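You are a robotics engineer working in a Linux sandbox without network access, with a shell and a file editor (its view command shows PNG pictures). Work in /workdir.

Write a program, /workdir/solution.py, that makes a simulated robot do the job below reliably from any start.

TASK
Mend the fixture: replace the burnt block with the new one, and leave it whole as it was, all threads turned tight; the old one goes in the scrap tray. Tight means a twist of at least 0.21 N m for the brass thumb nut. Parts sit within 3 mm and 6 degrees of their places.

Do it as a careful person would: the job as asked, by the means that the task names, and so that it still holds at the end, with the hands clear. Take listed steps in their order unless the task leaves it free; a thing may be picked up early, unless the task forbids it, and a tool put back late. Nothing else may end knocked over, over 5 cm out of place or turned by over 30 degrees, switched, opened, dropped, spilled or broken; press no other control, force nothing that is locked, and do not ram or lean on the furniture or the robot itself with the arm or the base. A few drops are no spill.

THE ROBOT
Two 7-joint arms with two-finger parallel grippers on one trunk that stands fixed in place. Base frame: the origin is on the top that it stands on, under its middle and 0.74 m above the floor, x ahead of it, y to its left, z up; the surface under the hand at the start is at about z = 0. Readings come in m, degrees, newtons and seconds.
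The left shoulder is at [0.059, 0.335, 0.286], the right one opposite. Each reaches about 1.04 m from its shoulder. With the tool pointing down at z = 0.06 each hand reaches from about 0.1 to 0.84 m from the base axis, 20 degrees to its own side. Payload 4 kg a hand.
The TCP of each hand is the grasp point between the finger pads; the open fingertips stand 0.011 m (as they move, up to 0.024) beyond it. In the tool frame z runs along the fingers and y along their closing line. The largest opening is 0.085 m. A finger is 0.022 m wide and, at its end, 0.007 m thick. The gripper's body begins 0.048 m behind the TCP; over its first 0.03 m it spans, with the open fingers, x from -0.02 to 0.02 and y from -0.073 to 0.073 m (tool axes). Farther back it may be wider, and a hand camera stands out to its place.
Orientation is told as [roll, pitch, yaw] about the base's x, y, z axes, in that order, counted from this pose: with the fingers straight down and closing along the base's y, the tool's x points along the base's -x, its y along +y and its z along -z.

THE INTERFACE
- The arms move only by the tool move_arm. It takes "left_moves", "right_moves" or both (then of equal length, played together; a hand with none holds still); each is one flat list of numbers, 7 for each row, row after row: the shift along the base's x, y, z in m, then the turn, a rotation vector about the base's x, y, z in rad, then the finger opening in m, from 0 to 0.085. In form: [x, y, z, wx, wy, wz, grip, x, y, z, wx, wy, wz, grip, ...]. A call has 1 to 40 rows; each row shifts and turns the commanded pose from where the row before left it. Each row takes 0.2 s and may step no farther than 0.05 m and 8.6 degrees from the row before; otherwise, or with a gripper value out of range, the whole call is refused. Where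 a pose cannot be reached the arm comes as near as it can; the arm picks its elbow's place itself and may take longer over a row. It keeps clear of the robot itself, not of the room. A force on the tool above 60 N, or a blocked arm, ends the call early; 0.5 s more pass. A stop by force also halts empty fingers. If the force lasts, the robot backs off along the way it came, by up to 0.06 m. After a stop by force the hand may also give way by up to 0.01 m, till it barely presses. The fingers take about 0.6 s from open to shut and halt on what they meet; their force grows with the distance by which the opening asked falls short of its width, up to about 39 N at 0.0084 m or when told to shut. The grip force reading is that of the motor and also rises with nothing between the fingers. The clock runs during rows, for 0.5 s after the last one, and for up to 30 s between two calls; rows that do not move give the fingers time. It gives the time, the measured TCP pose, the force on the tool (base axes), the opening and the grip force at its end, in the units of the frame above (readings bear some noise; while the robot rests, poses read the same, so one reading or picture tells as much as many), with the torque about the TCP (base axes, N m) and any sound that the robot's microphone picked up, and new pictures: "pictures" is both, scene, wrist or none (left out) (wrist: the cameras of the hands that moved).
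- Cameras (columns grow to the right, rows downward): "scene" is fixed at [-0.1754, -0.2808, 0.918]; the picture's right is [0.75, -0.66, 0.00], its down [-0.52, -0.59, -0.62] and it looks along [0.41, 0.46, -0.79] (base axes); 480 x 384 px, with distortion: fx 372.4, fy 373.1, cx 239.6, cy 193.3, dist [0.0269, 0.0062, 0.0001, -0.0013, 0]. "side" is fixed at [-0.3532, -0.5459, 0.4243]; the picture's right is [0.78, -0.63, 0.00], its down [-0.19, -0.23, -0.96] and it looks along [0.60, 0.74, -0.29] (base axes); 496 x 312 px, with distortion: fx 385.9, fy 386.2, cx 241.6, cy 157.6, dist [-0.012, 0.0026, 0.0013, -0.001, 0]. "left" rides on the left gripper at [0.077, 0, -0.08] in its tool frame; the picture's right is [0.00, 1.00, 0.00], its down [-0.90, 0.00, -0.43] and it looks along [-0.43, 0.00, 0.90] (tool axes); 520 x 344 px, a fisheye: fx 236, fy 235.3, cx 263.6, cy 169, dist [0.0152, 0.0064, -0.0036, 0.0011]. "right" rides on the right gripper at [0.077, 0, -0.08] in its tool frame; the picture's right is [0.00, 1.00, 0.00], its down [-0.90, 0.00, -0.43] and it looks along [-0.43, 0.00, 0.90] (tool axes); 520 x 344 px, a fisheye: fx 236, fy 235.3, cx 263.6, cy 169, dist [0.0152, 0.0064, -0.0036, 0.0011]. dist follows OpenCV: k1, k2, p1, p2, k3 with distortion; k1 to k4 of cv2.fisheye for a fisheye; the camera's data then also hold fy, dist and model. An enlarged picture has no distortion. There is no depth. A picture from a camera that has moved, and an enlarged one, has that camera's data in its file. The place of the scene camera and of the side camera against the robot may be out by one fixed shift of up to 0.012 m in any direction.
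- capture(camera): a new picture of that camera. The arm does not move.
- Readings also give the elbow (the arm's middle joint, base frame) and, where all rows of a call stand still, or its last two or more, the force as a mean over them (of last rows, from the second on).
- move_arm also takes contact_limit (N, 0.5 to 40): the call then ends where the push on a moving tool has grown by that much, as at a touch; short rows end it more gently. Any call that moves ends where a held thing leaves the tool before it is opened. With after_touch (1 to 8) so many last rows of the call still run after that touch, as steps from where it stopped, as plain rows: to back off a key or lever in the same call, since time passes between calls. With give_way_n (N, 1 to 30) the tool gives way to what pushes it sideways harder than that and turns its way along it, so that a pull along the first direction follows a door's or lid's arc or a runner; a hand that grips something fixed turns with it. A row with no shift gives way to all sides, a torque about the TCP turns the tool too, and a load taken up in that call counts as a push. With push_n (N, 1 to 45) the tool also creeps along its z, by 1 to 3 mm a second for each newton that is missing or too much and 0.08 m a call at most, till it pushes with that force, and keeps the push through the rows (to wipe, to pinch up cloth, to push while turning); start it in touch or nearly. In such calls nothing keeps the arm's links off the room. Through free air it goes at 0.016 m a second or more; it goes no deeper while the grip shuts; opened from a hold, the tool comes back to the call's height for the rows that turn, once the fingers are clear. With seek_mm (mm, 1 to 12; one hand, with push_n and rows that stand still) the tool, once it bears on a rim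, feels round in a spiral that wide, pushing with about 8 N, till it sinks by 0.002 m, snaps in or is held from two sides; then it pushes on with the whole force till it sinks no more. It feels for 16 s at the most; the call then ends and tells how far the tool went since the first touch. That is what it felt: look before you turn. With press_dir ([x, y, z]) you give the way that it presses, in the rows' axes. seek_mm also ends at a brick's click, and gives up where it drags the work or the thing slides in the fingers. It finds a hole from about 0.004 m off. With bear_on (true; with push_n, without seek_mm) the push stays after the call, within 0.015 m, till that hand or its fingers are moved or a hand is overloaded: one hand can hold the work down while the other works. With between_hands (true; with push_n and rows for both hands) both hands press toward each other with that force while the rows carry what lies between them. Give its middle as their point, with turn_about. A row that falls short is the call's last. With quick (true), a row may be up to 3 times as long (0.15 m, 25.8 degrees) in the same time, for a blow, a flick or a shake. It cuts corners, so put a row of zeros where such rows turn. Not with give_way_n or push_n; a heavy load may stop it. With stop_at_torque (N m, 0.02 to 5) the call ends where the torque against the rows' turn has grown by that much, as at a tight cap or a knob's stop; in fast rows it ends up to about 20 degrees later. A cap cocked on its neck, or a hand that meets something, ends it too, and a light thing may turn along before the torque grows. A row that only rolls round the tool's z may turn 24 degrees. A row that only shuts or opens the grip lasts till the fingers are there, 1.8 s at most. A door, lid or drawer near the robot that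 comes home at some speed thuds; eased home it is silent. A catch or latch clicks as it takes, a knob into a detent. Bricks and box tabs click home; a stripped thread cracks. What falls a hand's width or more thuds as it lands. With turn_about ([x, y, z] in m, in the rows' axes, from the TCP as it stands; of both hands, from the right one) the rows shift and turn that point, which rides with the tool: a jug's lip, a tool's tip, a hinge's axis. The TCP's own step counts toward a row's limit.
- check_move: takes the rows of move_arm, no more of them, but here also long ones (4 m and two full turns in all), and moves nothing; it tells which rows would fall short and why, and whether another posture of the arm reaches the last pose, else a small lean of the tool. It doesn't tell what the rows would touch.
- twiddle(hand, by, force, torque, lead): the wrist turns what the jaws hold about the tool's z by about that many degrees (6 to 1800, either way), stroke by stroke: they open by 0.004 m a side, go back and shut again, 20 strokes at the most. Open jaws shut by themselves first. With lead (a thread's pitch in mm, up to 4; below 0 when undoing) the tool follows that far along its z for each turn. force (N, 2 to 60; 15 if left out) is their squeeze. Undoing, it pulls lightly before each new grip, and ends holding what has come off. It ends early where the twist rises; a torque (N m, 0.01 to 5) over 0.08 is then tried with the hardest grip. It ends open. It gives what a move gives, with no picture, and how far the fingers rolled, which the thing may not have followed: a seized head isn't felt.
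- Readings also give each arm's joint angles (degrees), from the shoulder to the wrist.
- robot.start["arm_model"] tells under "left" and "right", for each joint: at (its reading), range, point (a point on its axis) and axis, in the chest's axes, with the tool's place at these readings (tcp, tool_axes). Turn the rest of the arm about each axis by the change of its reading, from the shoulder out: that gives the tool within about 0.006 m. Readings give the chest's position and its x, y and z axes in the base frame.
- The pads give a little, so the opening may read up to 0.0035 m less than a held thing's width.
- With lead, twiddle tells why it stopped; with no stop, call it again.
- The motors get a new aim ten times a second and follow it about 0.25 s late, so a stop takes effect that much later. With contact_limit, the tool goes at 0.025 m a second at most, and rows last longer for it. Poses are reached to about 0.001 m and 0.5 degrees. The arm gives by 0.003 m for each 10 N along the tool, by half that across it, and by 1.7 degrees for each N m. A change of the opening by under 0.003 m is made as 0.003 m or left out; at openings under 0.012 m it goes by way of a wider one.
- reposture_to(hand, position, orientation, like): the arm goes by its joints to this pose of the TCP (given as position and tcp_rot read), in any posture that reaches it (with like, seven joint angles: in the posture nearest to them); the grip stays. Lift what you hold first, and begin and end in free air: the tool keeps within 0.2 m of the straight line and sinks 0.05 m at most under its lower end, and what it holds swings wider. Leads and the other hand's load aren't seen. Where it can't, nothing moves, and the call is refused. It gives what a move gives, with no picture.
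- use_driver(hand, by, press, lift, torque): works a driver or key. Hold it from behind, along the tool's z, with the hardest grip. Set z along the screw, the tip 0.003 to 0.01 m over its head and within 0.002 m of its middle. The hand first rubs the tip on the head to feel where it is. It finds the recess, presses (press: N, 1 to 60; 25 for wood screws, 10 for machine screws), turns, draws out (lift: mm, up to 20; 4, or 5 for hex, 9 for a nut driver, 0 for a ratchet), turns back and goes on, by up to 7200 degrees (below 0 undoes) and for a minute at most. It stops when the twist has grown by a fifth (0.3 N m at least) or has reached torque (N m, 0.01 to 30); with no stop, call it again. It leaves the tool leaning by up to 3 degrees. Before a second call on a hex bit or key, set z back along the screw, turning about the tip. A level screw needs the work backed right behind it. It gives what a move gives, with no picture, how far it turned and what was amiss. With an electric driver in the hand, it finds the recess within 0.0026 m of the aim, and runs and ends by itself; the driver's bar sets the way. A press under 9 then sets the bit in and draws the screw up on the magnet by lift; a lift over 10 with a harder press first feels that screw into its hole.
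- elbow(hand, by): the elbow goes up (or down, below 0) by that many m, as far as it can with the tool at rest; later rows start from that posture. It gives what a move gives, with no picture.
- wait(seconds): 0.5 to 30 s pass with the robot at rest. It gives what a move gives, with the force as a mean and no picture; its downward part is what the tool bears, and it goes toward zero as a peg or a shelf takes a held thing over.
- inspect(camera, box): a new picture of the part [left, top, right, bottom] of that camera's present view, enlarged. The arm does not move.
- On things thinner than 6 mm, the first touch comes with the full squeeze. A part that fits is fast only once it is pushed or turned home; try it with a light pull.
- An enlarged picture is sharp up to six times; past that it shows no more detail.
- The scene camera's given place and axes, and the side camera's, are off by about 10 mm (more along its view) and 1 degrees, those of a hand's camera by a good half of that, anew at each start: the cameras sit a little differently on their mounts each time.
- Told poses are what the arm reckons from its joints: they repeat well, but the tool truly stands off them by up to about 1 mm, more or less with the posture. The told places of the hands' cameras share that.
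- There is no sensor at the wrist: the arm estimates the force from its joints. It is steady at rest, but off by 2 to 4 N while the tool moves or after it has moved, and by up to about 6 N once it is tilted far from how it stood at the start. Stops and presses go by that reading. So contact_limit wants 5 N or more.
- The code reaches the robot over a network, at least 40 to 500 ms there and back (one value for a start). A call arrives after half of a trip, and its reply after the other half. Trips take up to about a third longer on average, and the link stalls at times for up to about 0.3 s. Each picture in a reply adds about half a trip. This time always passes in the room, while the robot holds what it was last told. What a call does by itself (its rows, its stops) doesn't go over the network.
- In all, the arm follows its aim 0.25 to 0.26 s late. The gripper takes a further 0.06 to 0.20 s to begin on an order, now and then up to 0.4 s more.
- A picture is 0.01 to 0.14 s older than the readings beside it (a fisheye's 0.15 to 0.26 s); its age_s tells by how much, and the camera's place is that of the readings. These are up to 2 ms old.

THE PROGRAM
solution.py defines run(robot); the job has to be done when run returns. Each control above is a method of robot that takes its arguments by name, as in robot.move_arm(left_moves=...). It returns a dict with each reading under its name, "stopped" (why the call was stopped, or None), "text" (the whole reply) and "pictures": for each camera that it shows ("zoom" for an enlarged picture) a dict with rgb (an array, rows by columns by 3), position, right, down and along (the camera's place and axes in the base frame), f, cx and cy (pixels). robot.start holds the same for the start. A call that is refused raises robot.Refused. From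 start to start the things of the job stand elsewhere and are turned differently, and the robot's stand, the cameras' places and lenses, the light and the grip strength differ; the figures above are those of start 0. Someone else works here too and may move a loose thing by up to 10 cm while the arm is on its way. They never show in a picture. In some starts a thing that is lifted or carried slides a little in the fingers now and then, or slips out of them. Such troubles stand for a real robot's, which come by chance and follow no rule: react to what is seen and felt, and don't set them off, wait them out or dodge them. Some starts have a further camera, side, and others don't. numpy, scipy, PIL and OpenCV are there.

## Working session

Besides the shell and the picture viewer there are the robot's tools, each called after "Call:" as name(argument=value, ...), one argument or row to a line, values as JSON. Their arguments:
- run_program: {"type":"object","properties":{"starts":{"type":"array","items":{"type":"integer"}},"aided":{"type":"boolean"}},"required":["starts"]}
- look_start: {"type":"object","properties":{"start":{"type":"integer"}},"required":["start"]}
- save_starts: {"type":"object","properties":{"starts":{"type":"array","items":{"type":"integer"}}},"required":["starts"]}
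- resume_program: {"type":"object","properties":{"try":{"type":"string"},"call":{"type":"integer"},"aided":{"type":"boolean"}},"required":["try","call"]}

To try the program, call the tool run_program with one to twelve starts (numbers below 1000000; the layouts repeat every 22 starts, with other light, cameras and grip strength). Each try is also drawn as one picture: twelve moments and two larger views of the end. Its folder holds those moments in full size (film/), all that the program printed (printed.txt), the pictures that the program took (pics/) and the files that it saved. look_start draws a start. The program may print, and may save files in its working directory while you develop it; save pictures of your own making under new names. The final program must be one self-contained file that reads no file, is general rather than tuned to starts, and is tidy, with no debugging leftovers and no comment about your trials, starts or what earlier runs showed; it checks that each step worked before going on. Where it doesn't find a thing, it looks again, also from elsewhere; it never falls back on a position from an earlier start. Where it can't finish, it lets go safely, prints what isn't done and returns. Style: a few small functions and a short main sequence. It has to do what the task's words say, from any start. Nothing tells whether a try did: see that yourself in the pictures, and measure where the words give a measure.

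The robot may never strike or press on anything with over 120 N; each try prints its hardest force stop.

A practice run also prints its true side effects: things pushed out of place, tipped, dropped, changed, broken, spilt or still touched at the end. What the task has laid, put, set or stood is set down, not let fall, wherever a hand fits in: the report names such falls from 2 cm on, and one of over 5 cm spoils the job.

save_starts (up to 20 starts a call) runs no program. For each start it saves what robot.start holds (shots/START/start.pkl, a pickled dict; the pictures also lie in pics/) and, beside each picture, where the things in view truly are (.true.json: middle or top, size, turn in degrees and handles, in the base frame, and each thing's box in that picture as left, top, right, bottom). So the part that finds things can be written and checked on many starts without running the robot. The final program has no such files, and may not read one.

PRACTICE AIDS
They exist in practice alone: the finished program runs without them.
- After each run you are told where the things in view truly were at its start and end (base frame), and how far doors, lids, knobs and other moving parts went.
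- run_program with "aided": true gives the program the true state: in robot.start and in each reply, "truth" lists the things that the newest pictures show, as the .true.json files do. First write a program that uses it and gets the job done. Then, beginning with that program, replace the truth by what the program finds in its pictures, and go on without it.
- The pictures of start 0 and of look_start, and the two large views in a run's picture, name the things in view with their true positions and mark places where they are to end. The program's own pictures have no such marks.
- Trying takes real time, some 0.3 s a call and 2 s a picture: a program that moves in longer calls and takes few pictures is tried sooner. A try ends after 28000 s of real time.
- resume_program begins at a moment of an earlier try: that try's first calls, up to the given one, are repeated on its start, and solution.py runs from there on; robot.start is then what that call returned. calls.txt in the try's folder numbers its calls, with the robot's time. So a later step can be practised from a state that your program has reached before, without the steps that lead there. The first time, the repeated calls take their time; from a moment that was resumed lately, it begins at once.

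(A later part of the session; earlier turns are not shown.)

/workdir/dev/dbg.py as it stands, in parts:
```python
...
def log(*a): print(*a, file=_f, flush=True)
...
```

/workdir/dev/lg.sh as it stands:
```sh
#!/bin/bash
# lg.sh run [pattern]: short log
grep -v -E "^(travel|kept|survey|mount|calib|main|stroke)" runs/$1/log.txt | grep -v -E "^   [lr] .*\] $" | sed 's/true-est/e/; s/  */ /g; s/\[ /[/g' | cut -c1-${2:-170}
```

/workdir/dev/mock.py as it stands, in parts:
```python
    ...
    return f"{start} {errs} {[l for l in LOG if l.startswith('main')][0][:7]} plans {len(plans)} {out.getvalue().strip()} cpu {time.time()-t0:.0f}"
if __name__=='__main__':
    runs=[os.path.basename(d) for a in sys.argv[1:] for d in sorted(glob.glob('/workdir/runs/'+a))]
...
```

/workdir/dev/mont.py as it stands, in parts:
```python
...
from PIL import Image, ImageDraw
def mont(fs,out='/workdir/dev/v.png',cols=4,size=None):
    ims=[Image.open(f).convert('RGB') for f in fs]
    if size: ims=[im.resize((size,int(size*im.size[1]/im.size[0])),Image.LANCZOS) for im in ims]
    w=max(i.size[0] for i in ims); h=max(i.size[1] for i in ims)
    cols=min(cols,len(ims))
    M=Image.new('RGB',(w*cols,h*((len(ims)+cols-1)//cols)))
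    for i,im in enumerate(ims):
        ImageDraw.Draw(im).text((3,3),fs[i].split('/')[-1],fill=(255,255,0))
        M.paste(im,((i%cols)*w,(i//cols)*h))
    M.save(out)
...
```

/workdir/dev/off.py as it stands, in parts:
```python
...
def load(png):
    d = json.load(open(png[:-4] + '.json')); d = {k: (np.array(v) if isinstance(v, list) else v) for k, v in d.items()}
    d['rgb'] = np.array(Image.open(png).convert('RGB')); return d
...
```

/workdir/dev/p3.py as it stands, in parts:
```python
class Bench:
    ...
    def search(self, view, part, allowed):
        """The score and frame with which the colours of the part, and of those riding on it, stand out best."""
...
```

View /workdir/runs/016_start12/film.png

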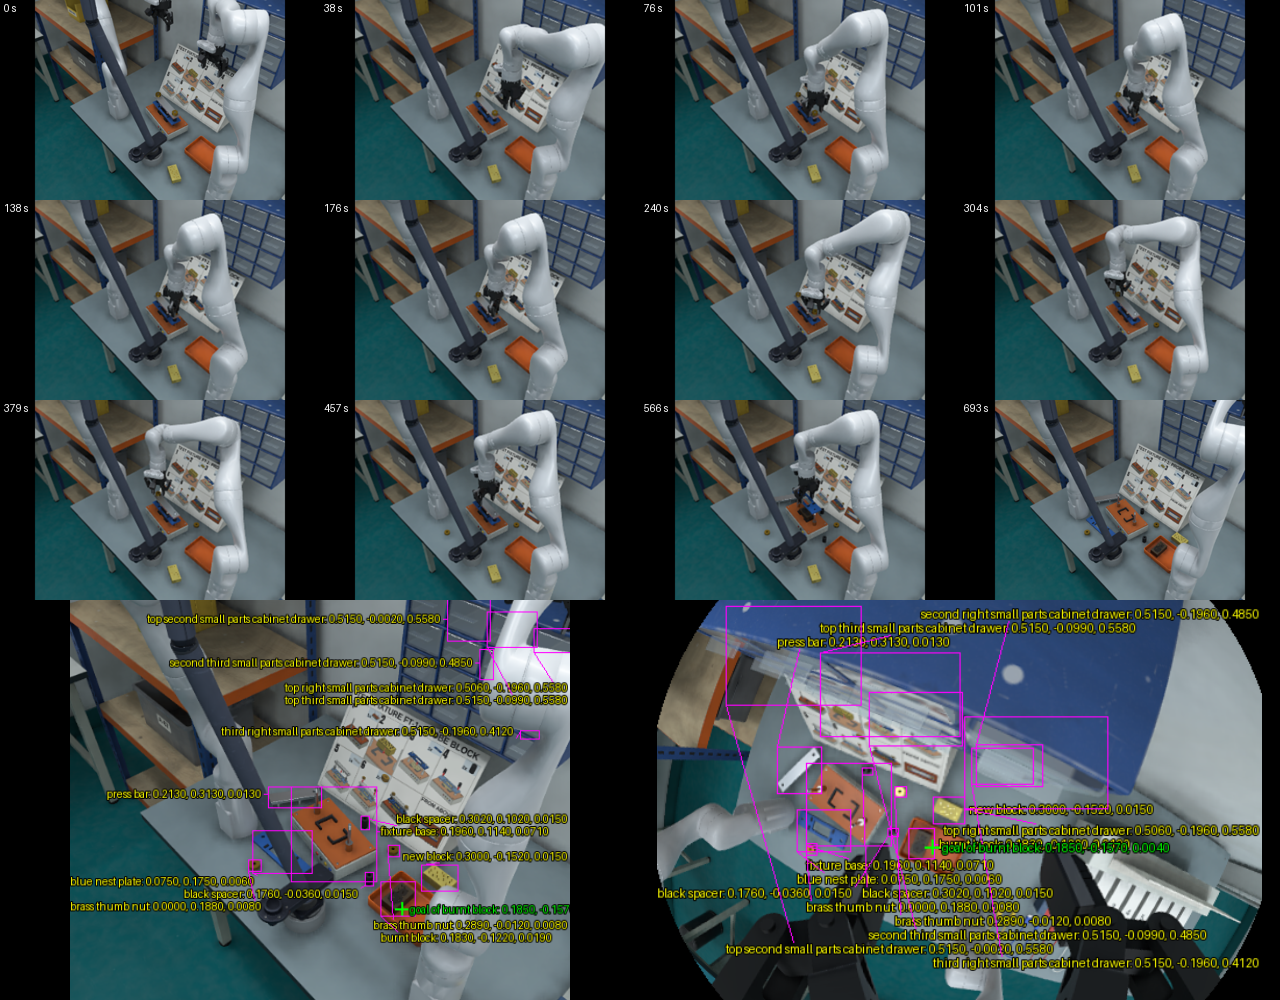

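```bash
cd /workdir; tail -45 runs/016_start12/log.txt | cut -c1-250; grep -n -i "force" runs/016_start12/log.txt | cut -c1-330; ls runs/016_start12 runs/016_start12/film; grep -n -i "stop" runs/016_start12/calls.txt | head
```

```text
   r 670.7 [ 376.2 -183.1  466.8] [  -1.4   20.2 -155.8] F [-0.2 -0.2  5.9] T -0.16 o 64.3 0.1 q [27 -9  3 89 -1 80  0] 
   r 672.2 [ 375.8 -182.9  534.2] [  -1.1   19.3 -155.5] F [-0.3  1.   1.2] T -0.02 o 64.3 0.1 q [27 -6  3 73 -1 94  0] 
after trouble new block [ 299.9 -150.4   15.5] 90.1 true-est [ 0.1 -1.6 -0.5] yaw -1.1 tilt 0
== bring new block 2
plan new block 2 0.44345837639785546 right [0.   0.   0.02 0.   0.   0.  ] [ 0.196  0.113  0.064  0.     0.    -1.76 ]
TROUBLE there is no clear way
trouble new block [ 299.9 -150.4   15.5] 90.1 true-est [ 0.1 -1.6 -0.5] yaw -1.1 tilt 0
   r 674.1 [ 375.7 -183.   534.6] [  -1.1   19.3 -155.5] F [-0.1  0.8  1.3] T -0.04 o 64.3 0.1 q [27 -6  3 73 -1 94  0] 
   r 675.6 [ 375.6 -183.2  604.9] [  -1.1   19.3 -155.5] F [0.  1.8 0.4] T 0.21 o 64.3 0.0 q [ 26  -1   3  53  -2 108   0] 
after trouble new block [ 299.9 -150.4   15.5] 90.1 true-est [ 0.1 -1.6 -0.5] yaw -1.1 tilt 0
== bring new block 3
plan new block 2 0.70120157623056 right [0.   0.   0.02 0.   0.   3.14] [0.196 0.113 0.064 0.    0.    1.382]
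TROUBLE there is no clear way
trouble new block [ 299.9 -150.4   15.5] 90.1 true-est [ 0.1 -1.6 -0.5] yaw -1.1 tilt 0
   r 677.4 [ 375.5 -183.2  604.8] [  -1.1   19.3 -155.5] F [-0.2  1.9  0.3] T 0.19 o 64.3 0.1 q [ 26  -1   3  53  -2 108   0] 
   r 679.3 [ 376.1 -182.9  643.3] [  -1.1   19.4 -155.5] F [-0.9  2.3  0.7] T -0.13 o 64.3 0.0 q [ 16   5  -9  38   0 118  -1]  right hand out of reach, approached as far as the arm can: row 2 (row 2: joint 6 at its end (1 is at the shoulder); short 
after trouble new block [ 299.9 -150.4   15.5] 90.1 true-est [ 0.1 -1.6 -0.5] yaw -1.1 tilt 0
== bring new block 4
plan new block 2 0.7432663901801361 right [0.   0.   0.02 0.   0.   0.  ] [ 0.196  0.113  0.064  0.     0.    -1.76 ]
TROUBLE there is no clear way
trouble new block [ 299.9 -150.4   15.5] 90.1 true-est [ 0.1 -1.6 -0.5] yaw -1.1 tilt 0
   r 681.1 [ 376.  -182.9  643.3] [  -1.1   19.4 -155.5] F [-0.5  2.3  0.7] T -0.1 o 64.3 0.0 q [ 16   5  -9  39   0 118  -1] 
   r 682.3 [ 375.8 -183.   645.2] [  -1.3   19.9 -155.6] F [-0.8  0.6  1.1] T -0.02 o 64.3 0.0 q [ 16   4  -9  38   0 117   0]  right hand out of reach, approached as far as the arm can: row 1 (row 1: joint 6 at its end (1 is at the shoulder); short 
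after trouble new block [ 299.9 -150.4   15.5] 90.1 true-est [ 0.1 -1.6 -0.5] yaw -1.1 tilt 0
== bring new block 5
plan new block 2 1.0013761091557596 right [0.   0.   0.02 0.   0.   3.14] [0.196 0.113 0.064 0.    0.    1.382]
TROUBLE there is no clear way
trouble new block [ 299.9 -150.4   15.5] 90.1 true-est [ 0.1 -1.6 -0.5] yaw -1.1 tilt 0
   r 684.2 [ 375.7 -182.9  645.2] [  -1.3   19.9 -155.6] F [-0.7  0.7  0.9] T -0.04 o 64.3 0.2 q [ 16   4  -9  38   0 117   0] 
   r 685.3 [ 375.4 -183.2  646.5] [  -1.3   19.8 -155.5] F [-0.6  0.1  0.4] T 0.04 o 64.3 0.1 q [ 16   4  -9  38   0 118  -1]  right hand out of reach, approached as far as the arm can: row 1 (row 1: joint 6 at its end (1 is at the shoulder); short b
after trouble new block [ 299.9 -150.4   15.5] 90.1 true-est [ 0.1 -1.6 -0.5] yaw -1.1 tilt 0
== bring new block 6
plan new block 2 1.0432663901801362 right [0.   0.   0.02 0.   0.   0.  ] [ 0.196  0.113  0.064  0.     0.    -1.76 ]
TROUBLE there is no clear way
trouble new block [ 299.9 -150.4   15.5] 90.1 true-est [ 0.1 -1.6 -0.5] yaw -1.1 tilt 0
   r 687.5 [ 375.4 -183.2  646.5] [  -1.3   19.9 -155.6] F [-0.6  0.1  0.3] T 0.03 o 64.3 0.1 q [ 16   4  -9  38   0 118  -1] 
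   r 688.7 [ 375.1 -182.3  648.3] [  -1.2   20.2 -155.5] F [-0.7  0.3  0.9] T 0.08 o 64.3 0.1 q [ 16   4  -9  38   0 118  -1]  right hand out of reach, approached as far as the arm can: row 1 (row 1: joint 6 at its end (1 is at the shoulder); short b
after trouble new block [ 299.9 -150.4   15.5] 90.1 true-est [ 0.1 -1.6 -0.5] yaw -1.1 tilt 0
== bring new block 7
plan new block 2 1.3014110157407992 right [0.   0.   0.02 0.   0.   3.14] [0.196 0.113 0.064 0.    0.    1.382]
TROUBLE there is no clear way
trouble new block [ 299.9 -150.4   15.5] 90.1 true-est [ 0.1 -1.6 -0.5] yaw -1.1 tilt 0
   r 690.6 [ 375.2 -182.5  648.3] [  -1.2   20.2 -155.5] F [-0.5  0.2  0.8] T 0.08 o 64.3 0.2 q [ 16   4  -9  38   0 118  -1] 
   r 691.7 [ 375.1 -183.   650. ] [  -1.4   20.7 -155.7] F [-1.1  1.6  0.9] T -0.04 o 64.3 0.0 q [ 16   4  -9  38  -1 117  -1]  right hand out of reach, approached as far as the arm can: row 1 (row 1: joint 6 at its end (1 is at the shoulder); short 
after trouble new block [ 299.9 -150.4   15.5] 90.1 true-est [ 0.1 -1.6 -0.5] yaw -1.1 tilt 0
333:   r 669.4 [ 376.6 -182.8  466.7] [  -2.6   21.1 -156.7] F [-0.7  0.9  3.9] T -0.15 o 64.3 0.2 q [ 27 -10   3  90  -2  79   1] stopped (right hand): the force on the tool passed its limit at 91 N (the readings are from after the stop); the commanded pose is now the measured one
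runs/016_start12:
calls.txt
film
film.png
kept.pkl
log.txt
pics
printed.txt
solution.py

runs/016_start12/film:
00_0s.png
01_38s.png
02_76s.png
03_101s.png
04_138s.png
05_176s.png
06_240s.png
07_304s.png
08_379s.png
09_457s.png
10_566s.png
11_693s.png
```

```bash
cd /workdir; sed -n 300,334p runs/016_start12/log.txt | grep -v -E "^   [lr] .*\] $" | cut -c1-200; sed -n 329,332p runs/016_start12/log.txt | cut -c1-200; echo ---2; dev/lg.sh 016_start2 200 | grep -B14 -A8 "fingers missed" ; echo ---4;  grep -B9 -m1 -A2 "TROUBLE" runs/016_start4/log.txt | cut -c1-200
```

```text
travel [0.04 0.   0.  ] 0.27 0.77 11
locate new block [  11.1 -132.9   15. ] 63.5 true-est [-0.1 -1.1  0. ] yaw -0.5 tilt 0 0.49
gripped new block [  11.6 -132.7   15.5] 63.6 true-est [-0.6 -1.3 -0.5] yaw -0.6 tilt 0
travel [0. 0. 0.] 0.077 0.57 13
held new block [ 2.2  0.  -8.8] 0.36
held new block [ 300.8 -149.8   34.9] 90.1 true-est [ 0.2 -2.2  0.1] yaw -0.1 tilt 0
down new block [ 299.9 -150.4   15.5] 90.1 true-est [ 0.1 -1.6 -0.5] yaw -0.1 tilt 0
after new block [ 1.1  1.6 -8.4  0.   0.  -7.7] 1.0
after new block [ 299.9 -150.4   15.5] 90.1 true-est [ 0.1 -1.6 -0.5] yaw -1.1 tilt 0
== bring new block 1
plan new block 2 1.0013062959856796 right [0.   0.   0.02 0.   0.   3.14] [0.196 0.113 0.064 0.    0.    1.382]
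travel [0. 0. 0.] 0.27 0.89 10
   r 669.4 [ 376.6 -182.8  466.7] [  -2.6   21.1 -156.7] F [-0.7  0.9  3.9] T -0.15 o 64.3 0.2 q [ 27 -10   3  90  -2  79   1] stopped (right hand): the force on the tool passed its limit at 91 N (the
TROUBLE there is no clear way
plan new block 2 1.0013062959856796 right [0.   0.   0.02 0.   0.   3.14] [0.196 0.113 0.064 0.    0.    1.382]
travel [0. 0. 0.] 0.27 0.89 10
   l 663.0 [193.   61.3 270.1] [  -0.1    0.3 -243.7] F [ 1.5 -0.2 -0.6] T 0.17 o 64.3 0.1 q [ 48   2 -16 112   1  66  -1] 
   l 666.6 [309.8 329.7 670.4] [   0.1   31.5 -180. ] F [ 0.2 -0.7 -0.4] T 0.05 o 64.3 0.0 q [  1 -15   1  55   0 109   0] 
---2
after new block [150.8 570.2 67. ] 101.3 e [0.2 0.8 0. ] yaw -0.3 tilt 0
== bring nest plate 0
plan nest plate 2 0.2574282749581216 left [0. 0. 0.02 0. 0. 0. ] [0.151 0.57 0.081 0. 0. 1.767]
locate nest plate [287.6 600.3 6.6] 105.2 e [0.4 0.7 -0.6] yaw -0.2 tilt 0 1.0
gripped nest plate [288. 599.6 6.9] 105.3 e [0. 1.4 -0.9] yaw -0.3 tilt 0
base fixture base [150.8 570.2 71. ] 101.3 e [0.2 1.8 0. ] yaw -0.3 tilt 0 0.34
held nest plate [0.3 0. -1.6] 0.81
held nest plate [150.5 569.6 167. ] 101.5 e [0.5 1.4 -1. ] yaw -0.5 tilt 0
down nest plate [150.6 570.2 84. ] 101.5 e [0.4 1.8 -1. ] yaw -0.5 tilt 0
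after nest plate [0.5 0.3 -1. 0. 0. 1.6] 0.99
after nest plate [150.8 570.2 83. ] 101.3 e [0.2 1.8 0. ] yaw -0.3 tilt 0
== bring spacer 0
plan spacer 16 1.0842883609633795 left [0. -0.01 0.02 0. -0.26 1.96] [0.165 0.497 0.1 0. 0. 1.767]
locate spacer [276.2 738.2 15.9] 109.3 e [-0.2 0.8 -0.9] yaw 0.7 tilt 0 0.84
TROUBLE the fingers missed the spacer
trouble spacer [276.2 738.2 15.9] 109.3 e [-60.2 -56.2 -6.9] yaw 21.7 tilt 90
after trouble spacer [276.2 738.2 15.9] 109.3 e [-60.2 -56.2 -6.9] yaw 21.7 tilt 90
== bring spacer 1
plan spacer 16 1.0652074251685903 left [0. -0. 0.02 0. -0.26 2.36] [0.165 0.497 0.1 0. 0. 1.767]
unseen spacer [276.2 738.2 15.9] 109.3 e [-60.2 -56.2 -6.9] yaw 21.7 tilt 90 0.0
search 0.6992824 0.27669576
TROUBLE the spacer is not to be seen
trouble spacer [276.2 738.2 15.9] 109.3 e [-60.2 -56.2 -6.9] yaw 21.7 tilt 90
---4
   r 544.7 [343.7 222.7  60. ] [  0.6   0.2 -74.8] F [-0.4  0.4  1. ] T -0.06 o 64.0 0.2 q [ 55  57 -18  64  18  61  32] 
   r 545.7 [343.4 223.5  59.1] [  0.4   0.7 -75.3] F [-0.1  0.3  1.1] T -0.11 o 64.0 0.1 q [ 54  57 -18  64  17  60  32] 
   r 547.4 [343.2 224.   31. ] [  0.4   0.7 -75.3] F [0.4 0.2 1.3] T -0.1 o 64.0 0.1 q [ 55  59 -18  65  18  58  31] 
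   r 548.4 [343.1 224.1  31.8] [  0.4   0.7 -75.3] F [0.2 0.5 1.2] T -0.1 o 64.0 0.1 q [ 55  59 -18  65  18  58  31] 
   r 549.4 [343.1 224.1  31.7] [  0.4   0.7 -75.3] F [0.2 0.2 1.3] T -0.1 o 64.0 0.1 q [ 55  59 -18  65  18  58  31] 
   r 550.4 [343.7 223.4  32.7] [  0.6   0.2 -74.8] F [0.3 0.4 1. ] T -0.17 o 64.0 0.1 q [ 55  59 -18  65  18  58  31] 
   r 551.7 [343.4 223.5  32.8] [  0.    0.1 -74.8] F [-0.7  0.6  1.3] T -0.16 o 40.0 36.2 q [ 55  59 -18  64  18  59  32] 
gripped burnt block [343.4 223.5  15.9] -74.8 true-est [-0.4  0.5 -0.9] yaw -0.2 tilt 0
   r 552.8 [343.1 223.6  44.2] [  0.1   0.  -74.8] F [1.4 0.1 0.1] T -0.1 o 40.0 35.6 q [ 55  58 -18  64  18  60  32] 
TROUBLE there is no clear way
trouble burnt block [343.1 223.6  27.3] -74.8 true-est [-0.1  1.4 -1.3] yaw -0.2 tilt 0
   r 554.2 [343.  223.2 114.4] [  0.3   0.3 -75.2] F [ 1.5  0.3 -0.6] T -0.1 o 40.0 35.8 q [ 55  53 -19  61  16  68  32] 
```

```bash
cd /workdir; echo ---7; tail -4 runs/016_start7/log.txt | cut -c1-200;  grep -E "^(main|kept|survey)" runs/016_start7/log.txt; echo ---8;  dev/lg.sh 016_start8 200 | grep -B5 -A3 "TROUBLE" | cut -c1-190; echo ---13;  dev/lg.sh 016_start13 200 | grep -B5 -A2 "TROUBLE" | cut -c1-190 | head -50
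```

```text
---7
after burnt block [ 242.4 -287.9   19.3] 61.9 true-est [ -6.4 -12.1  -0.3] yaw -0.9 tilt 0
== bring new block 0
plan new block 2 inf
plan new block 72 inf
survey scrap tray [ 242.5 -302.5    4. ] 91.7 true-est [-7.5 -7.5  0. ] yaw -1.7 tilt None 1.0
survey fixture base [260.   57.5  71. ] 91.7 true-est [ -5.  -11.5   0. ] yaw -0.7 tilt 0 0.61
survey new block [   0. -150.   15.] 97.4 true-est [-6. -8.  0.] yaw 1.6 tilt 0 0.96
main left [0.2, 0.2]
kept nest plate 1
kept press bar 2
kept new block 3
---8
locate fixture base [233.5 -33. 71. ] 84.7 e [0.5 -0. 0. ] yaw 0.3 tilt 0 0.84
free at 6.875493541569878
== bring thumb nut 0
plan thumb nut 768 0.3329949272220165 left [0. 0. 0.02 0. 0. 0. ] [0.125 -0.225 0.011 0. 0. -2.356]
 l 422.2 [122.2 -219.7 59.4] [-0.3 0.3 -134.3] F [-0.9 -0.7 0.7] T -0.1 o 21.6 0.0 q [87 48 7 82 -6 51 -124] stopped in row 15 (left hand): the held thing left the tool; the commanded pose i
TROUBLE the arm was stopped on its way
trouble thumb nut [122.2 -219.6 40.6] -134.3 e [-11.2 33.6 -32.6] yaw -62.7 tilt 0
after trouble thumb nut [122.2 -219.6 8. ] -134.3 e [-11.2 33.6 0. ] yaw -62.7 tilt 0
== bring thumb nut 1
plan thumb nut 768 0.025301061291266164 left [0. 0. 0.02 0. 0. -1.96] [0.125 -0.225 0.011 0. 0. -2.356]
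unseen thumb nut [122.2 -219.6 8. ] -134.3 e [-11.2 33.6 0. ] yaw -62.7 tilt 0 0.02
search 0.9790858 0.8333333
locate thumb nut [110.2 -184.3 8. ] 0.5 e [0.8 -1.7 0. ] yaw -17.5 tilt 0 0.83
TROUBLE the thumb nut has been moved
trouble thumb nut [110.2 -184.3 8. ] 0.5 e [0.8 -1.7 0. ] yaw -17.5 tilt 0
 l 433.3 [123.8 -219.6 120.8] [0.1 0.1 -245.9] F [-0.8 -1.7 0.1] T -0.2 o 52.9 0.0 q [72 45 -20 78 16 60 -30] left hand out of reach, approached as far as the arm can: row 1 (row 1: the arm 
after trouble thumb nut [110.2 -184.3 8. ] 0.5 e [0.8 -1.7 0. ] yaw -17.5 tilt 0
--
plan spacer 1008 0.12905175107680936 left [0. 0. 0.02 0. 0. -0.39] [0.188 -0.175 0.015 0. 0. 1.571]
locate fixture base [233.8 -33.4 71. ] 84.6 e [0.2 0.4 0. ] yaw 0.4 tilt 0 0.86
gripped spacer [226.4 -108.2 100.2] 84.6 e [0.6 0.2 -0.2] yaw 0.4 tilt 0
held spacer [-3.4 0. 5.8] 0.44
held spacer [187.5 -175. 53.6] 89.8 e [0.5 -0. 2.4] yaw 0.2 tilt 0
TROUBLE the spacer did not go down
trouble spacer [187.3 -175.4 19. ] 89.8 e [0.7 3.4 -4. ] yaw 0.2 tilt 0
after trouble spacer [187.4 -175.6 85.5] 89.8 e [-0.4 3.6 -4.5] yaw 0.2 tilt 0
== bring spacer 1
plan spacer 992 0.08109815391412026 left [0. -0. 0.01 0. 0. -0.39] [0.175 -0.175 0.015 0. 0. 1.178]
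held spacer [-0.9 0. 0.5] 0.42
held spacer [174.9 -175.3 51.4] 67.4 e [2.1 3.3 -4.4] yaw -0.4 tilt 0
TROUBLE the spacer did not go down
trouble spacer [175. -175.2 19.2] 67.5 e [2. 3.2 -4.2] yaw -0.5 tilt 0
after trouble spacer [174.8 -174.9 85.1] 67.5 e [2.2 3.9 -4.1] yaw -0.5 tilt 0
== bring spacer 2
---13
gripped burnt block [218.2 118.6 67.1] 100.7 e [-0.2 -0.6 -0.1] yaw -0.7 tilt 0
held burnt block [-0.2 0. -1.7] 0.72
held burnt block [226.7 -180.6 60.3] -178.3 e [0.3 0.6 -0.3] yaw -0.7 tilt 0
 r 556.8 [233. -180.1 42.1] [-0.2 15.1 1.6] F [1.1 -1.7 0.6] T -0.19 o 40.0 28.5 q [-5 44 -50 133 41 36 104] stopped in row 3 (right hand): the force on the tool changed by as much as was as
 r 558.3 [232.8 -180.1 42.1] [-0.2 15.1 1.6] F [1.1 -2. 0.6] T -0.2 o 40.0 28.4 q [-5 44 -50 133 41 36 104] stopped in row 3 (right hand): the force on the tool changed by as much as was ask
TROUBLE the burnt block did not go down
trouble burnt block [226.9 -180.3 23.2] -178.3 e [0.1 0.3 -4.2] yaw 0.3 tilt 0
after trouble burnt block [226.5 -180.4 92.9] -178.3 e [-0.5 0.4 -3.9] yaw 0.3 tilt 0
--
gripped spacer [251.1 -38.2 18.6] 88.8 e [-0.1 -0.8 -3.6] yaw 1.2 tilt 0
base fixture base [218.2 117.8 71. ] 100.3 e [0.8 0.2 0. ] yaw -0.3 tilt 0 0.75
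held spacer [-1. 0. -2.1] 0.47
held spacer [231.6 44.2 176.2] 100.2 e [0.4 -0.2 -3.2] yaw 0.8 tilt 0
 r 704.0 [231.6 45.1 159.1] [0. 0. -102.3] F [2.2 0.7 0.6] T -0.07 o 18.4 27.8 q [51 26 -20 105 11 51 2] stopped in row 5 (right hand): the force on the tool changed by as much as was asked;
TROUBLE the spacer did not go down
trouble spacer [231.8 44.1 141.4] 100.2 e [-0.8 -0.1 -1.4] yaw 0.8 tilt 0
after trouble spacer [231.8 44.4 211.1] 100.2 e [0.2 0.6 -1.1] yaw 0.8 tilt 0
--
gripped spacer [249.5 311.4 15. ] 148.6 e [-0.5 0.6 -0. ] yaw -59.6 tilt 0
base fixture base [217.9 118.3 71. ] 100.4 e [1.1 -0.3 0. ] yaw -0.4 tilt 0 0.69
held spacer [-0.3 0. 0. ] 0.43
held spacer [205.1 191.6 176. ] 100.6 e [0.9 0.4 -0. ] yaw -59.6 tilt 0
 r 772.9 [204.3 192.5 154.7] [0.1 0. -124.3] F [1.8 0.3 0.8] T 0.12 o 19.2 26.7 q [67 40 -13 79 9 62 -26] stopped in row 6 (right hand): the force on the tool changed by as much as was asked
TROUBLE the spacer did not go down
trouble spacer [204.3 192.5 139.1] 100.7 e [0.7 0.5 -0.1] yaw -59.7 tilt 0
after trouble spacer [204.5 192.5 210.1] 100.7 e [0.5 0.5 -0.1] yaw -59.7 tilt 0
--
after thumb nut [231.8 44.5 140. ] 10.4 e [0.2 0.5 0. ] yaw 21.6 tilt 0
== bring thumb nut 0
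plan thumb nut 16 0.1775548975394422 right [0. 0. 0.02 0. 0. -1.57] [0.205 0.192 0.143 0. 0. 0.574]
locate thumb nut [200.6 287.3 8.1] 47.0 e [0.4 0.7 -0.1] yaw -24.0 tilt 0 0.95
gripped thumb nut [200.2 287.5 8.8] 46.8 e [-0.2 -0.5 -0.8] yaw -22.8 tilt 0
TROUBLE there is no clear way
trouble thumb nut [201.1 286.7 20.3] 46.8 e [-0.1 -0.7 -0.3] yaw -22.8 tilt 0
after trouble thumb nut [200.5 287.3 89.6] 47.3 e [0.5 -0.3 -0.6] yaw -23.3 tilt 0
== bring thumb nut 1
plan thumb nut 1120 0.36587790267022446 right [0. -0. 0.02 0. 0. -1.57] [0.3 -0.037 0.011 0. 0. 0. ]
TROUBLE there is no clear way
trouble thumb nut [200.5 287.3 89.6] 47.3 e [0.5 -0.3 -0.6] yaw -23.3 tilt 0
after trouble thumb nut [200.6 287. 159.9] 47.3 e [0.4 -0. -0.9] yaw -23.3 tilt 0
== bring thumb nut 2
plan thumb nut 1120 0.3896064272882904 right [0. -0. 0.02 0. 0. -1.57] [0.338 -0.012 0.011 0. 0. 1.571]
TROUBLE there is no clear way
trouble thumb nut [200.6 287. 159.9] 47.3 e [0.4 -0. -0.9] yaw -23.3 tilt 0
after trouble thumb nut [200. 287.1 229.9] 47.3 e [0. -0.1 -0.9] yaw -23.3 tilt 0
== bring thumb nut 3
plan thumb nut 1120 0.4293622384490626 right [0. -0. 0.02 0. 0. -1.57] [0.3 -0.037 0.011 0. 0. -0.393]
TROUBLE there is no clear way
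trouble thumb nut [200. 287.1 229.9] 47.3 e [0. -0.1 -0.9] yaw -23.3 tilt 0
after trouble thumb nut [200.4 286.7 299.9] 47.3 e [0.6 0.3 -0.9] yaw -23.3 tilt 0
```

```bash
cd /workdir; grep -B7 -A14 "TROUBLE the spacer did not" runs/016_start13/log.txt | cut -c1-400 | sed 's/q \[[^]]*\]//; s/  */ /g'; python3 - <<'E'
import json,glob
for i in range(22):
    T={}
    for f in glob.glob(f'shots/{i}/**/*.true.json',recursive=True):
        d=json.load(open(f)); d=d if isinstance(d,list) else d.get('things',d)
        for t in d: T[t['name']]=t
    dr=[t.get('centre') for n,t in T.items() if 'drawer' in n]
    g=lambda n:(tuple(round(v,2) for v in (T[n].get('centre') or T[n].get('top'))[:2]),round(T[n]['yaw'])) if n in T else None
    print(i,'cab',(round(dr[0][0],3),round(min(d[1] for d in dr),2),round(max(d[1] for d in dr),2)) if dr else None,'leaf',g('leaflet'),'fix',g('fixture base'),'new',g('new block'),'tray',g('scrap tray'),[n for n in T if 'drawer' not in n and n not in('leaflet','fixture base','new block','scrap tray','blue nest plate','black spacer','press bar','brass thumb nut','burnt block')])
E
```

```text
 r 698.0 [231.6 44.2 191.8] [ 0. 0. -102.3] F [ 0.7 -0.7 0.3] T 0.14 o 18.4 27.7 
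base fixture base [218.2 117.8 71. ] 100.3 true-est [0.8 0.2 0. ] yaw -0.3 tilt 0 0.75
held spacer [-1. 0. -2.1] 0.47
held spacer [231.6 44.2 176.2] 100.2 true-est [ 0.4 -0.2 -3.2] yaw 0.8 tilt 0
 r 700.2 [231.7 45.2 178. ] [ 0. 0. -102.3] F [0.5 0.1 0.8] T -0.04 o 18.4 28.2 
 r 702.0 [231.7 45.1 168.3] [ 0. 0. -102.3] F [ 0.4 0.7 -0.7] T -0.07 o 18.4 27.7 
 r 704.0 [231.6 45.1 159.1] [ 0. 0. -102.3] F [2.2 0.7 0.6] T -0.07 o 18.4 27.8 stopped in row 5 (right hand): the force on the tool changed by as much as was asked; the commanded pose now lies on the row's line, as far along as the tool got
TROUBLE the spacer did not go down
trouble spacer [231.8 44.1 141.4] 100.2 true-est [-0.8 -0.1 -1.4] yaw 0.8 tilt 0
 r 705.3 [231.6 45.4 228.8] [ 0. 0. -102.3] F [ 1.3 -1. -1.1] T 0.01 o 18.4 27.4 
after trouble spacer [231.8 44.4 211.1] 100.2 true-est [ 0.2 0.6 -1.1] yaw 0.8 tilt 0
== bring spacer 1
plan spacer 1200 0.2444744408834881 right [0. 0. 0.02 0. 0. 2.75] [ 0.25 -0.037 0.015 0. 0. 1.571]
travel [0. 0. 0.] 0.229 0.36 8
 r 709.1 [250.1 -36.7 73.7] [ 0. 0.1 -112.4] F [ 1.3 -1.2 -0.2] T -0.04 o 18.4 27.5 
held spacer [ 3.2 -0. 2.5] 0.51
held spacer [250.1 -37.7 56. ] 90.1 true-est [-0.1 0.7 -1. ] yaw 0.9 tilt 0
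 r 711.0 [250.2 -39.6 34.4] [ -0.1 -0.1 -112.4] F [1.4 0.6 0.3] T -0.15 o 18.4 28.1 
 r 712.6 [250.3 -39.3 34.1] [ -0.1 0. -112.4] F [0.8 0.4 0.6] T -0.11 o 18.4 27.8 stopped in row 2 (right hand): the force on the tool changed by as much as was asked; the commanded pose now lies on the row's line, as far along as the tool got
 r 713.9 [250.2 -39.3 34.1] [ 0. 0.1 -112.4] F [ 1. -0.5 10. ] T -0.12 o 18.4 27.7 
down spacer [250.2 -37.1 18.9] 90.1 true-est [-0.2 -2.9 -3.9] yaw 0.9 tilt 0
 r 715.8 [250.1 -39.4 34. ] [ -0.1 -0.1 -112.4] F [ 0.5 0.9 -0.4] T -0.16 o 43.6 0.1 
--
base fixture base [217.9 118.3 71. ] 100.4 true-est [ 1.1 -0.3 0. ] yaw -0.4 tilt 0 0.69
held spacer [-0.3 0. 0. ] 0.43
held spacer [205.1 191.6 176. ] 100.6 true-est [ 0.9 0.4 -0. ] yaw -59.6 tilt 0
 r 767.5 [204.1 191.6 175.7] [ 0.1 0.1 -124.8] F [0.9 0.2 1. ] T 0.09 o 19.2 27.0 
 r 768.8 [204.6 192.5 175.9] [ 0.1 0.1 -124.3] F [ 0.3 -0.3 -0.1] T 0.03 o 19.2 26.6 
 r 770.8 [204.4 192.3 166. ] [ 0.1 0. -124.3] F [1.5 0.6 0.4] T 0.05 o 19.2 26.8 
 r 772.9 [204.3 192.5 154.7] [ 0.1 0. -124.3] F [1.8 0.3 0.8] T 0.12 o 19.2 26.7 stopped in row 6 (right hand): the force on the tool changed by as much as was asked; the commanded pose now lies on the row's line, as far along as the tool got
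TROUBLE the spacer did not go down
trouble spacer [204.3 192.5 139.1] 100.7 true-est [ 0.7 0.5 -0.1] yaw -59.7 tilt 0
 r 774.3 [204.5 192.5 225.7] [ 0.1 0.1 -124.3] F [ 1.1 -1.1 1. ] T -0.14 o 19.2 27.0 
after trouble spacer [204.5 192.5 210.1] 100.7 true-est [ 0.5 0.5 -0.1] yaw -59.7 tilt 0
== bring spacer 1
plan spacer 1200 0.2807934665841575 right [-0. 0. 0.02 0. 0. 2.36] [ 0.325 0.125 0.015 0. 0. -2.749]
travel [0. 0. 0.] 0.225 0.72 14
 r 779.3 [325.4 125.1 63.2] [ -0.2 0. -22.7] F [ 0.7 -1.3 -0.4] T 0.0 o 19.2 26.5 
held spacer [ 2.7 -0. 1.7] 0.52
held spacer [325.4 125. 47.6] -157.7 true-est [-0.4 -0. 0.4] yaw -59.3 tilt 0
 r 780.9 [327.6 126.2 33.5] [ -0.2 -0.1 -22.7] F [1.4 0. 0.6] T -0.23 o 19.2 26.0 
 r 782.3 [327.9 126.2 30.3] [ -0.2 0. -22.7] F [ 1.1 -1.5 3. ] T -0.13 o 19.2 26.2 
 r 783.5 [328. 126.2 30.3] [ -0.2 0. -22.8] F [ 1.2 -1.4 3.3] T -0.13 o 19.2 26.9 
down spacer [325.4 125.1 16.4] -157.8 true-est [ 1.6 1.9 -1.4] yaw -59.2 tilt 0
 r 784.9 [328. 126.3 29.2] [ -0.2 0. -22.8] F [ 1.4 -1.2 1.4] T -0.12 o 44.4 0.1 
0 cab (0.565, -0.1, 0.1) leaf None fix ((0.22, 0.25), -114) new ((0.06, -0.1), -37) tray ((0.23, -0.16), -90) []
1 cab (0.565, -0.35, -0.06) leaf None fix ((0.21, -0.04), -87) new ((0.02, -0.14), 172) tray ((0.23, -0.31), -90) []
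2 cab (0.565, 0.15, 0.25) leaf None fix ((0.15, 0.57), -79) new ((0.29, 0.42), 60) tray ((0.1, 0.17), 96) []
3 cab (0.565, 0.15, 0.25) leaf None fix ((0.19, 0.59), -98) new ((0.07, 0.14), -179) tray ((0.23, 0.19), -90) []
4 cab (0.565, 0.15, 0.25) leaf None fix ((0.2, 0.58), -125) new ((0.04, 0.2), 77) tray ((0.22, 0.3), -86) []
5 cab (0.565, -0.25, -0.15) leaf None fix ((0.24, 0.04), -105) new ((0.02, -0.13), 79) tray ((0.23, -0.21), -90) []
6 cab (0.515, -0.2, -0.1) leaf None fix ((0.19, 0.06), -93) new ((-0.04, -0.11), 103) tray ((0.15, -0.19), -94) []
7 cab (0.565, -0.35, -0.06) leaf None fix ((0.26, 0.05), -89) new ((-0.01, -0.16), 99) tray ((0.23, -0.31), -90) []
8 cab (0.565, -0.35, -0.06) leaf None fix ((0.23, -0.03), -95) new ((-0.01, -0.22), -71) tray ((0.23, -0.31), -90) []
9 cab (0.565, -0.2, -0.01) leaf None fix ((0.15, 0.12), -81) new ((0.11, -0.19), -65) tray ((0.23, -0.26), -90) []
10 cab None leaf None fix ((0.2, -0.09), 107) new ((-0.01, -0.13), 168) tray ((0.01, 0.16), 90) []
11 cab None leaf None fix ((0.19, -0.12), 59) new ((0.16, 0.1), 140) tray ((0.01, 0.16), 90) []
12 cab (0.515, -0.1, 0.1) leaf None fix ((0.2, 0.11), -101) new ((0.01, -0.13), 63) tray ((0.18, -0.16), -90) []
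13 cab (0.565, -0.15, 0.04) leaf None fix ((0.22, 0.12), -80) new ((0.1, -0.18), -103) tray ((0.23, -0.21), -90) []
14 cab (0.565, -0.35, -0.15) leaf None fix ((0.25, 0.06), -77) new ((0.06, -0.14), 133) tray ((0.23, -0.31), -90) []
15 cab (0.565, -0.05, 0.04) leaf ((0.45, 0.08), -94) fix ((0.17, 0.14), -49) new ((0.07, -0.2), -117) tray ((0.22, -0.12), 69) []
16 cab (0.565, -0.15, -0.06) leaf ((0.5, 0.03), -93) fix ((0.16, 0.15), -96) new ((0.01, -0.2), -84) tray ((0.28, -0.12), -94) []
17 cab (0.565, -0.15, 0.04) leaf None fix ((0.22, 0.13), -109) new ((0.08, -0.21), -135) tray ((0.23, -0.21), -90) []
18 cab (0.515, 0.1, 0.2) leaf None fix ((0.15, 0.59), -141) new ((0.01, 0.21), -127) tray ((0.18, 0.14), -90) []
19 cab (0.565, -0.24, -0.15) leaf None fix ((0.17, 0.03), -119) new ((0.08, -0.21), -110) tray ((0.23, -0.21), -90) []
20 cab (0.565, -0.3, -0.1) leaf None fix ((0.16, 0.08), -108) new ((0.08, -0.14), -40) tray ((0.23, -0.26), -90) []
21 cab (0.565, -0.15, 0.05) leaf None fix ((0.27, 0.14), -87) new ((0.03, -0.16), -26) tray ((0.23, -0.21), -90) []
```

```bash
cd /workdir; cat > dev/kp.py <<'E'
import pickle, sys, glob, numpy as np, cv2
def kept(pat):
    for f in sorted(glob.glob(f'/workdir/runs/{pat}/kept.pkl')):
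        with open(f,'rb') as h:
            i=0
            while True:
                try: k=pickle.load(h)
                except EOFError: break
                k['run']=f.split('/')[-2]; k['i']=i; i+=1
                yield k
def rgb(k): return cv2.imdecode(k['png'],1)
def sheet(ims, cols, w, labels=None):
    ims=[cv2.resize(i,(w,int(w*i.shape[0]/i.shape[1])),interpolation=cv2.INTER_AREA) for i in ims]
    h=max(i.shape[0] for i in ims); rows=-(-len(ims)//cols); S=np.zeros((rows*h,cols*w,3),np.uint8)
    for n,i in enumerate(ims):
        S[n//cols*h:n//cols*h+i.shape[0], n%cols*w:(n%cols+1)*w]=i
        if labels: cv2.putText(S,labels[n],(n%cols*w+3,n//cols*h+12),0,.4,(255,0,255),1)
    cv2.imwrite('/workdir/dev/v.png',S[...,::-1])
if __name__=='__main__':
    pat,tag,name,cols,w,n=sys.argv[1:7]
    ks=[k for k in kept(pat) if k['tag'] in tag.split(',') and any(x in k['name'] for x in name.split(','))]
    ks=ks[::max(1,len(ks)//int(n))][:int(n)]
    sheet([rgb(k) for k in ks],int(cols),int(w),[f"{k['run'][9:]} {k['i']} {k['tag']}" for k in ks])
E
python3 dev/kp.py '016_*' held spacer,nut,bar,block 6 230 24
```

```text
(no output)
```

View /workdir/dev/v.png

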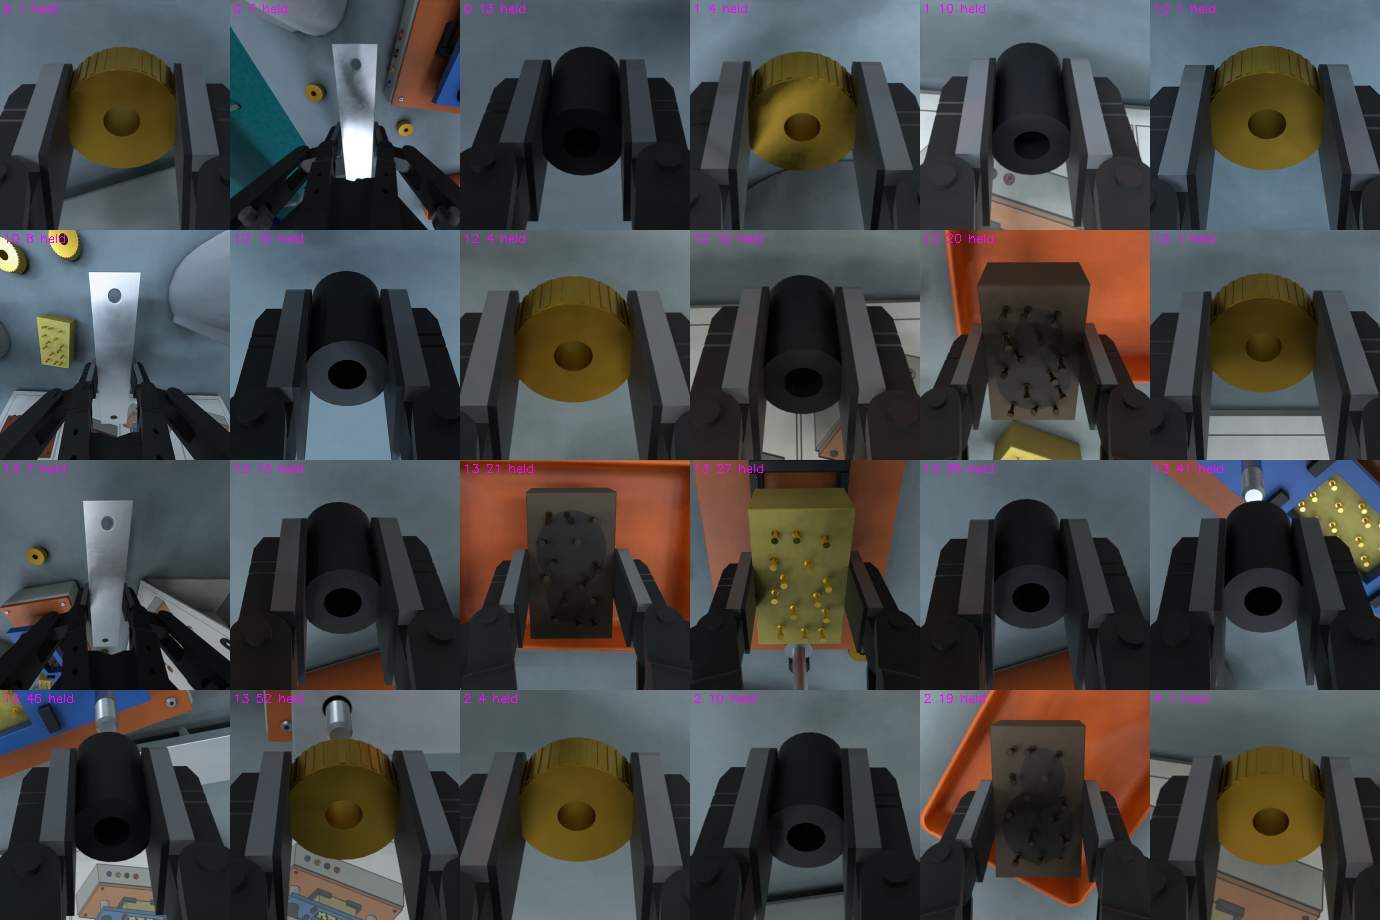

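```bash
cd /workdir; python3 - <<'E'
import re,glob,numpy as np
n=0
for f in sorted(glob.glob('runs/01[346]_*/log.txt')):
    g=None; fit=None
    for l in open(f):
        m=re.search(r'true-est \[([^\]]*)\] yaw (\S+) tilt (\S+)',l)
        if l.startswith('gripped') and m: g=np.array(m[1].split(),float)
        if l.startswith('held') and not m: fit=l.strip()
        if l.startswith('held') and m:
            e=np.array(m[1].split(),float); n+=1
            if np.linalg.norm(e)>2.3 or m[3] not in('0','None'): print(f[5:16],fit,'| true',e,'tilt',m[3],'| at grip',g)
print(n)
E
grep -h "left the tool" runs/01[346]_*/log.txt | wc -l; grep -l "left the tool" runs/01[346]_*/log.txt
```

```text
014_start2/ held thumb nut [0.2 0.  0.6] 0.75 | true [1.2 0.8 0.2] tilt 1 | at grip [ 0.5  1.2 -0.6]
014_start2/ held spacer [0.2 0.  0.5] 0.48 | true [ 0.3  0.5 -0.3] tilt 1 | at grip [ 0.1  1.  -0.2]
014_start2/ held nest plate [0.1 0.  1.3] 0.92 | true [0.1 0.8 1.1] tilt 1 | at grip [0.6 1.2 0.5]
014_start5/ held thumb nut [-1.2  0.   1.7] 0.89 | true [0.2 0.5 0.7] tilt 1 | at grip [ 0.5  1.1 -0.3]
016_start0/ held thumb nut [-0.4  0.   0.2] 0.79 | true [ 0.  -0.9 -0.1] tilt 1 | at grip None
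016_start12 held press bar [-0.  0.  0.] 0.23 | true [ 0.5 -0.3 -0.5] tilt 1 | at grip [-0.2  0.2 -0.2]
016_start12 held spacer [-2.5  0.   3.1] 0.48 | true [1.4 0.6 0.5] tilt 1 | at grip [1.4 0.5 0.3]
016_start13 held thumb nut [ 1.  -0.  -3.6] 0.86 | true [ 1.  -0.2 -3.2] tilt 1 | at grip None
016_start13 held nest plate [-0.3  0.  -0.1] 0.97 | true [ 0.5 -0.2  0.2] tilt 1 | at grip [ 0.  -0.5  0.1]
016_start13 held burnt block [-0.3 -0.  -6.1] 0.74 | true [-0.1 -0.1 -4.4] tilt 0 | at grip [-0.2 -0.6 -0.1]
016_start13 held new block [ 1.2 -0.   0. ] 0.37 | true [ 1.1  3.1 -1.2] tilt 0 | at grip [ 0.6  3.  -0.5]
016_start13 held spacer [-1.   0.  -2.1] 0.47 | true [ 0.4 -0.2 -3.2] tilt 0 | at grip [-0.1 -0.8 -3.6]
016_start13 held spacer [-1.6  0.  -3. ] 0.46 | true [-0.2 -0.7 -2.9] tilt 0 | at grip [ 0.1 -1.  -3.8]
016_start13 held spacer [ 2.6 -0.   2.1] 0.5 | true [ 1.3  0.2 -1.6] tilt 1 | at grip [ 0.4 -0.4 -1.3]
016_start13 held press bar [-0.1  0.  -5.3] 0.75 | true [ 0.5  0.6 -5.5] tilt 0 | at grip [-0.3 -0.   0. ]
016_start2/ held press bar [0.8 0.  0.8] 0.76 | true [0.4 2.4 0.4] tilt 1 | at grip [-0.3  2.1  0.3]
016_start4/ held press bar [-0.1  0.   0.4] 0.38 | true [ 0.   0.6 -0.3] tilt 1 | at grip [-0.5 -0.1 -0.3]
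016_start4/ held burnt block [-3.5 -0.  -6.2] 0.75 | true [ 0.3  1.1 -5.1] tilt 1 | at grip [-0.8 -0.8 -0.3]
016_start7/ held press bar [-0.6 -0.  -0.2] 0.58 | true [ 0.4 -0.3  0.2] tilt 1 | at grip [ 0.2 -0.1 -0.3]
016_start7/ held nest plate [-1.1 -0.  -2.2] 0.55 | true [ 0.4 -0.9 -0.1] tilt 1 | at grip [ 0.2 -1.1  0.3]
016_start8/ held thumb nut [0.7 0.  0.2] 0.67 | true [-0.1 -0.6 -0.8] tilt 1 | at grip None
016_start8/ held thumb nut [-0.1  0.  -2. ] 0.88 | true [ 1.6 -1.  -0.9] tilt 1 | at grip [ 1.4 -0.8 -0.5]
016_start8/ held spacer [-3.4  0.   5.8] 0.44 | true [ 0.5 -0.   2.4] tilt 0 | at grip [ 0.6  0.2 -0.2]
016_start8/ held spacer [-0.9  0.   0.5] 0.42 | true [ 2.1  3.3 -4.4] tilt 0 | at grip [ 0.6  0.2 -0.2]
016_start8/ held spacer [ 3.8  0.  -3.8] 0.42 | true [ 1.5  2.8 -4.3] tilt 0 | at grip [ 0.6  0.2 -0.2]
016_start8/ held nest plate [-0.7  0.   0.1] 0.86 | true [ 0.4 -0.3  0.7] tilt 1 | at grip [ 0.5  0.  -0.2]
86
3
runs/016_start0/log.txt
runs/016_start5/log.txt
runs/016_start8/log.txt
```

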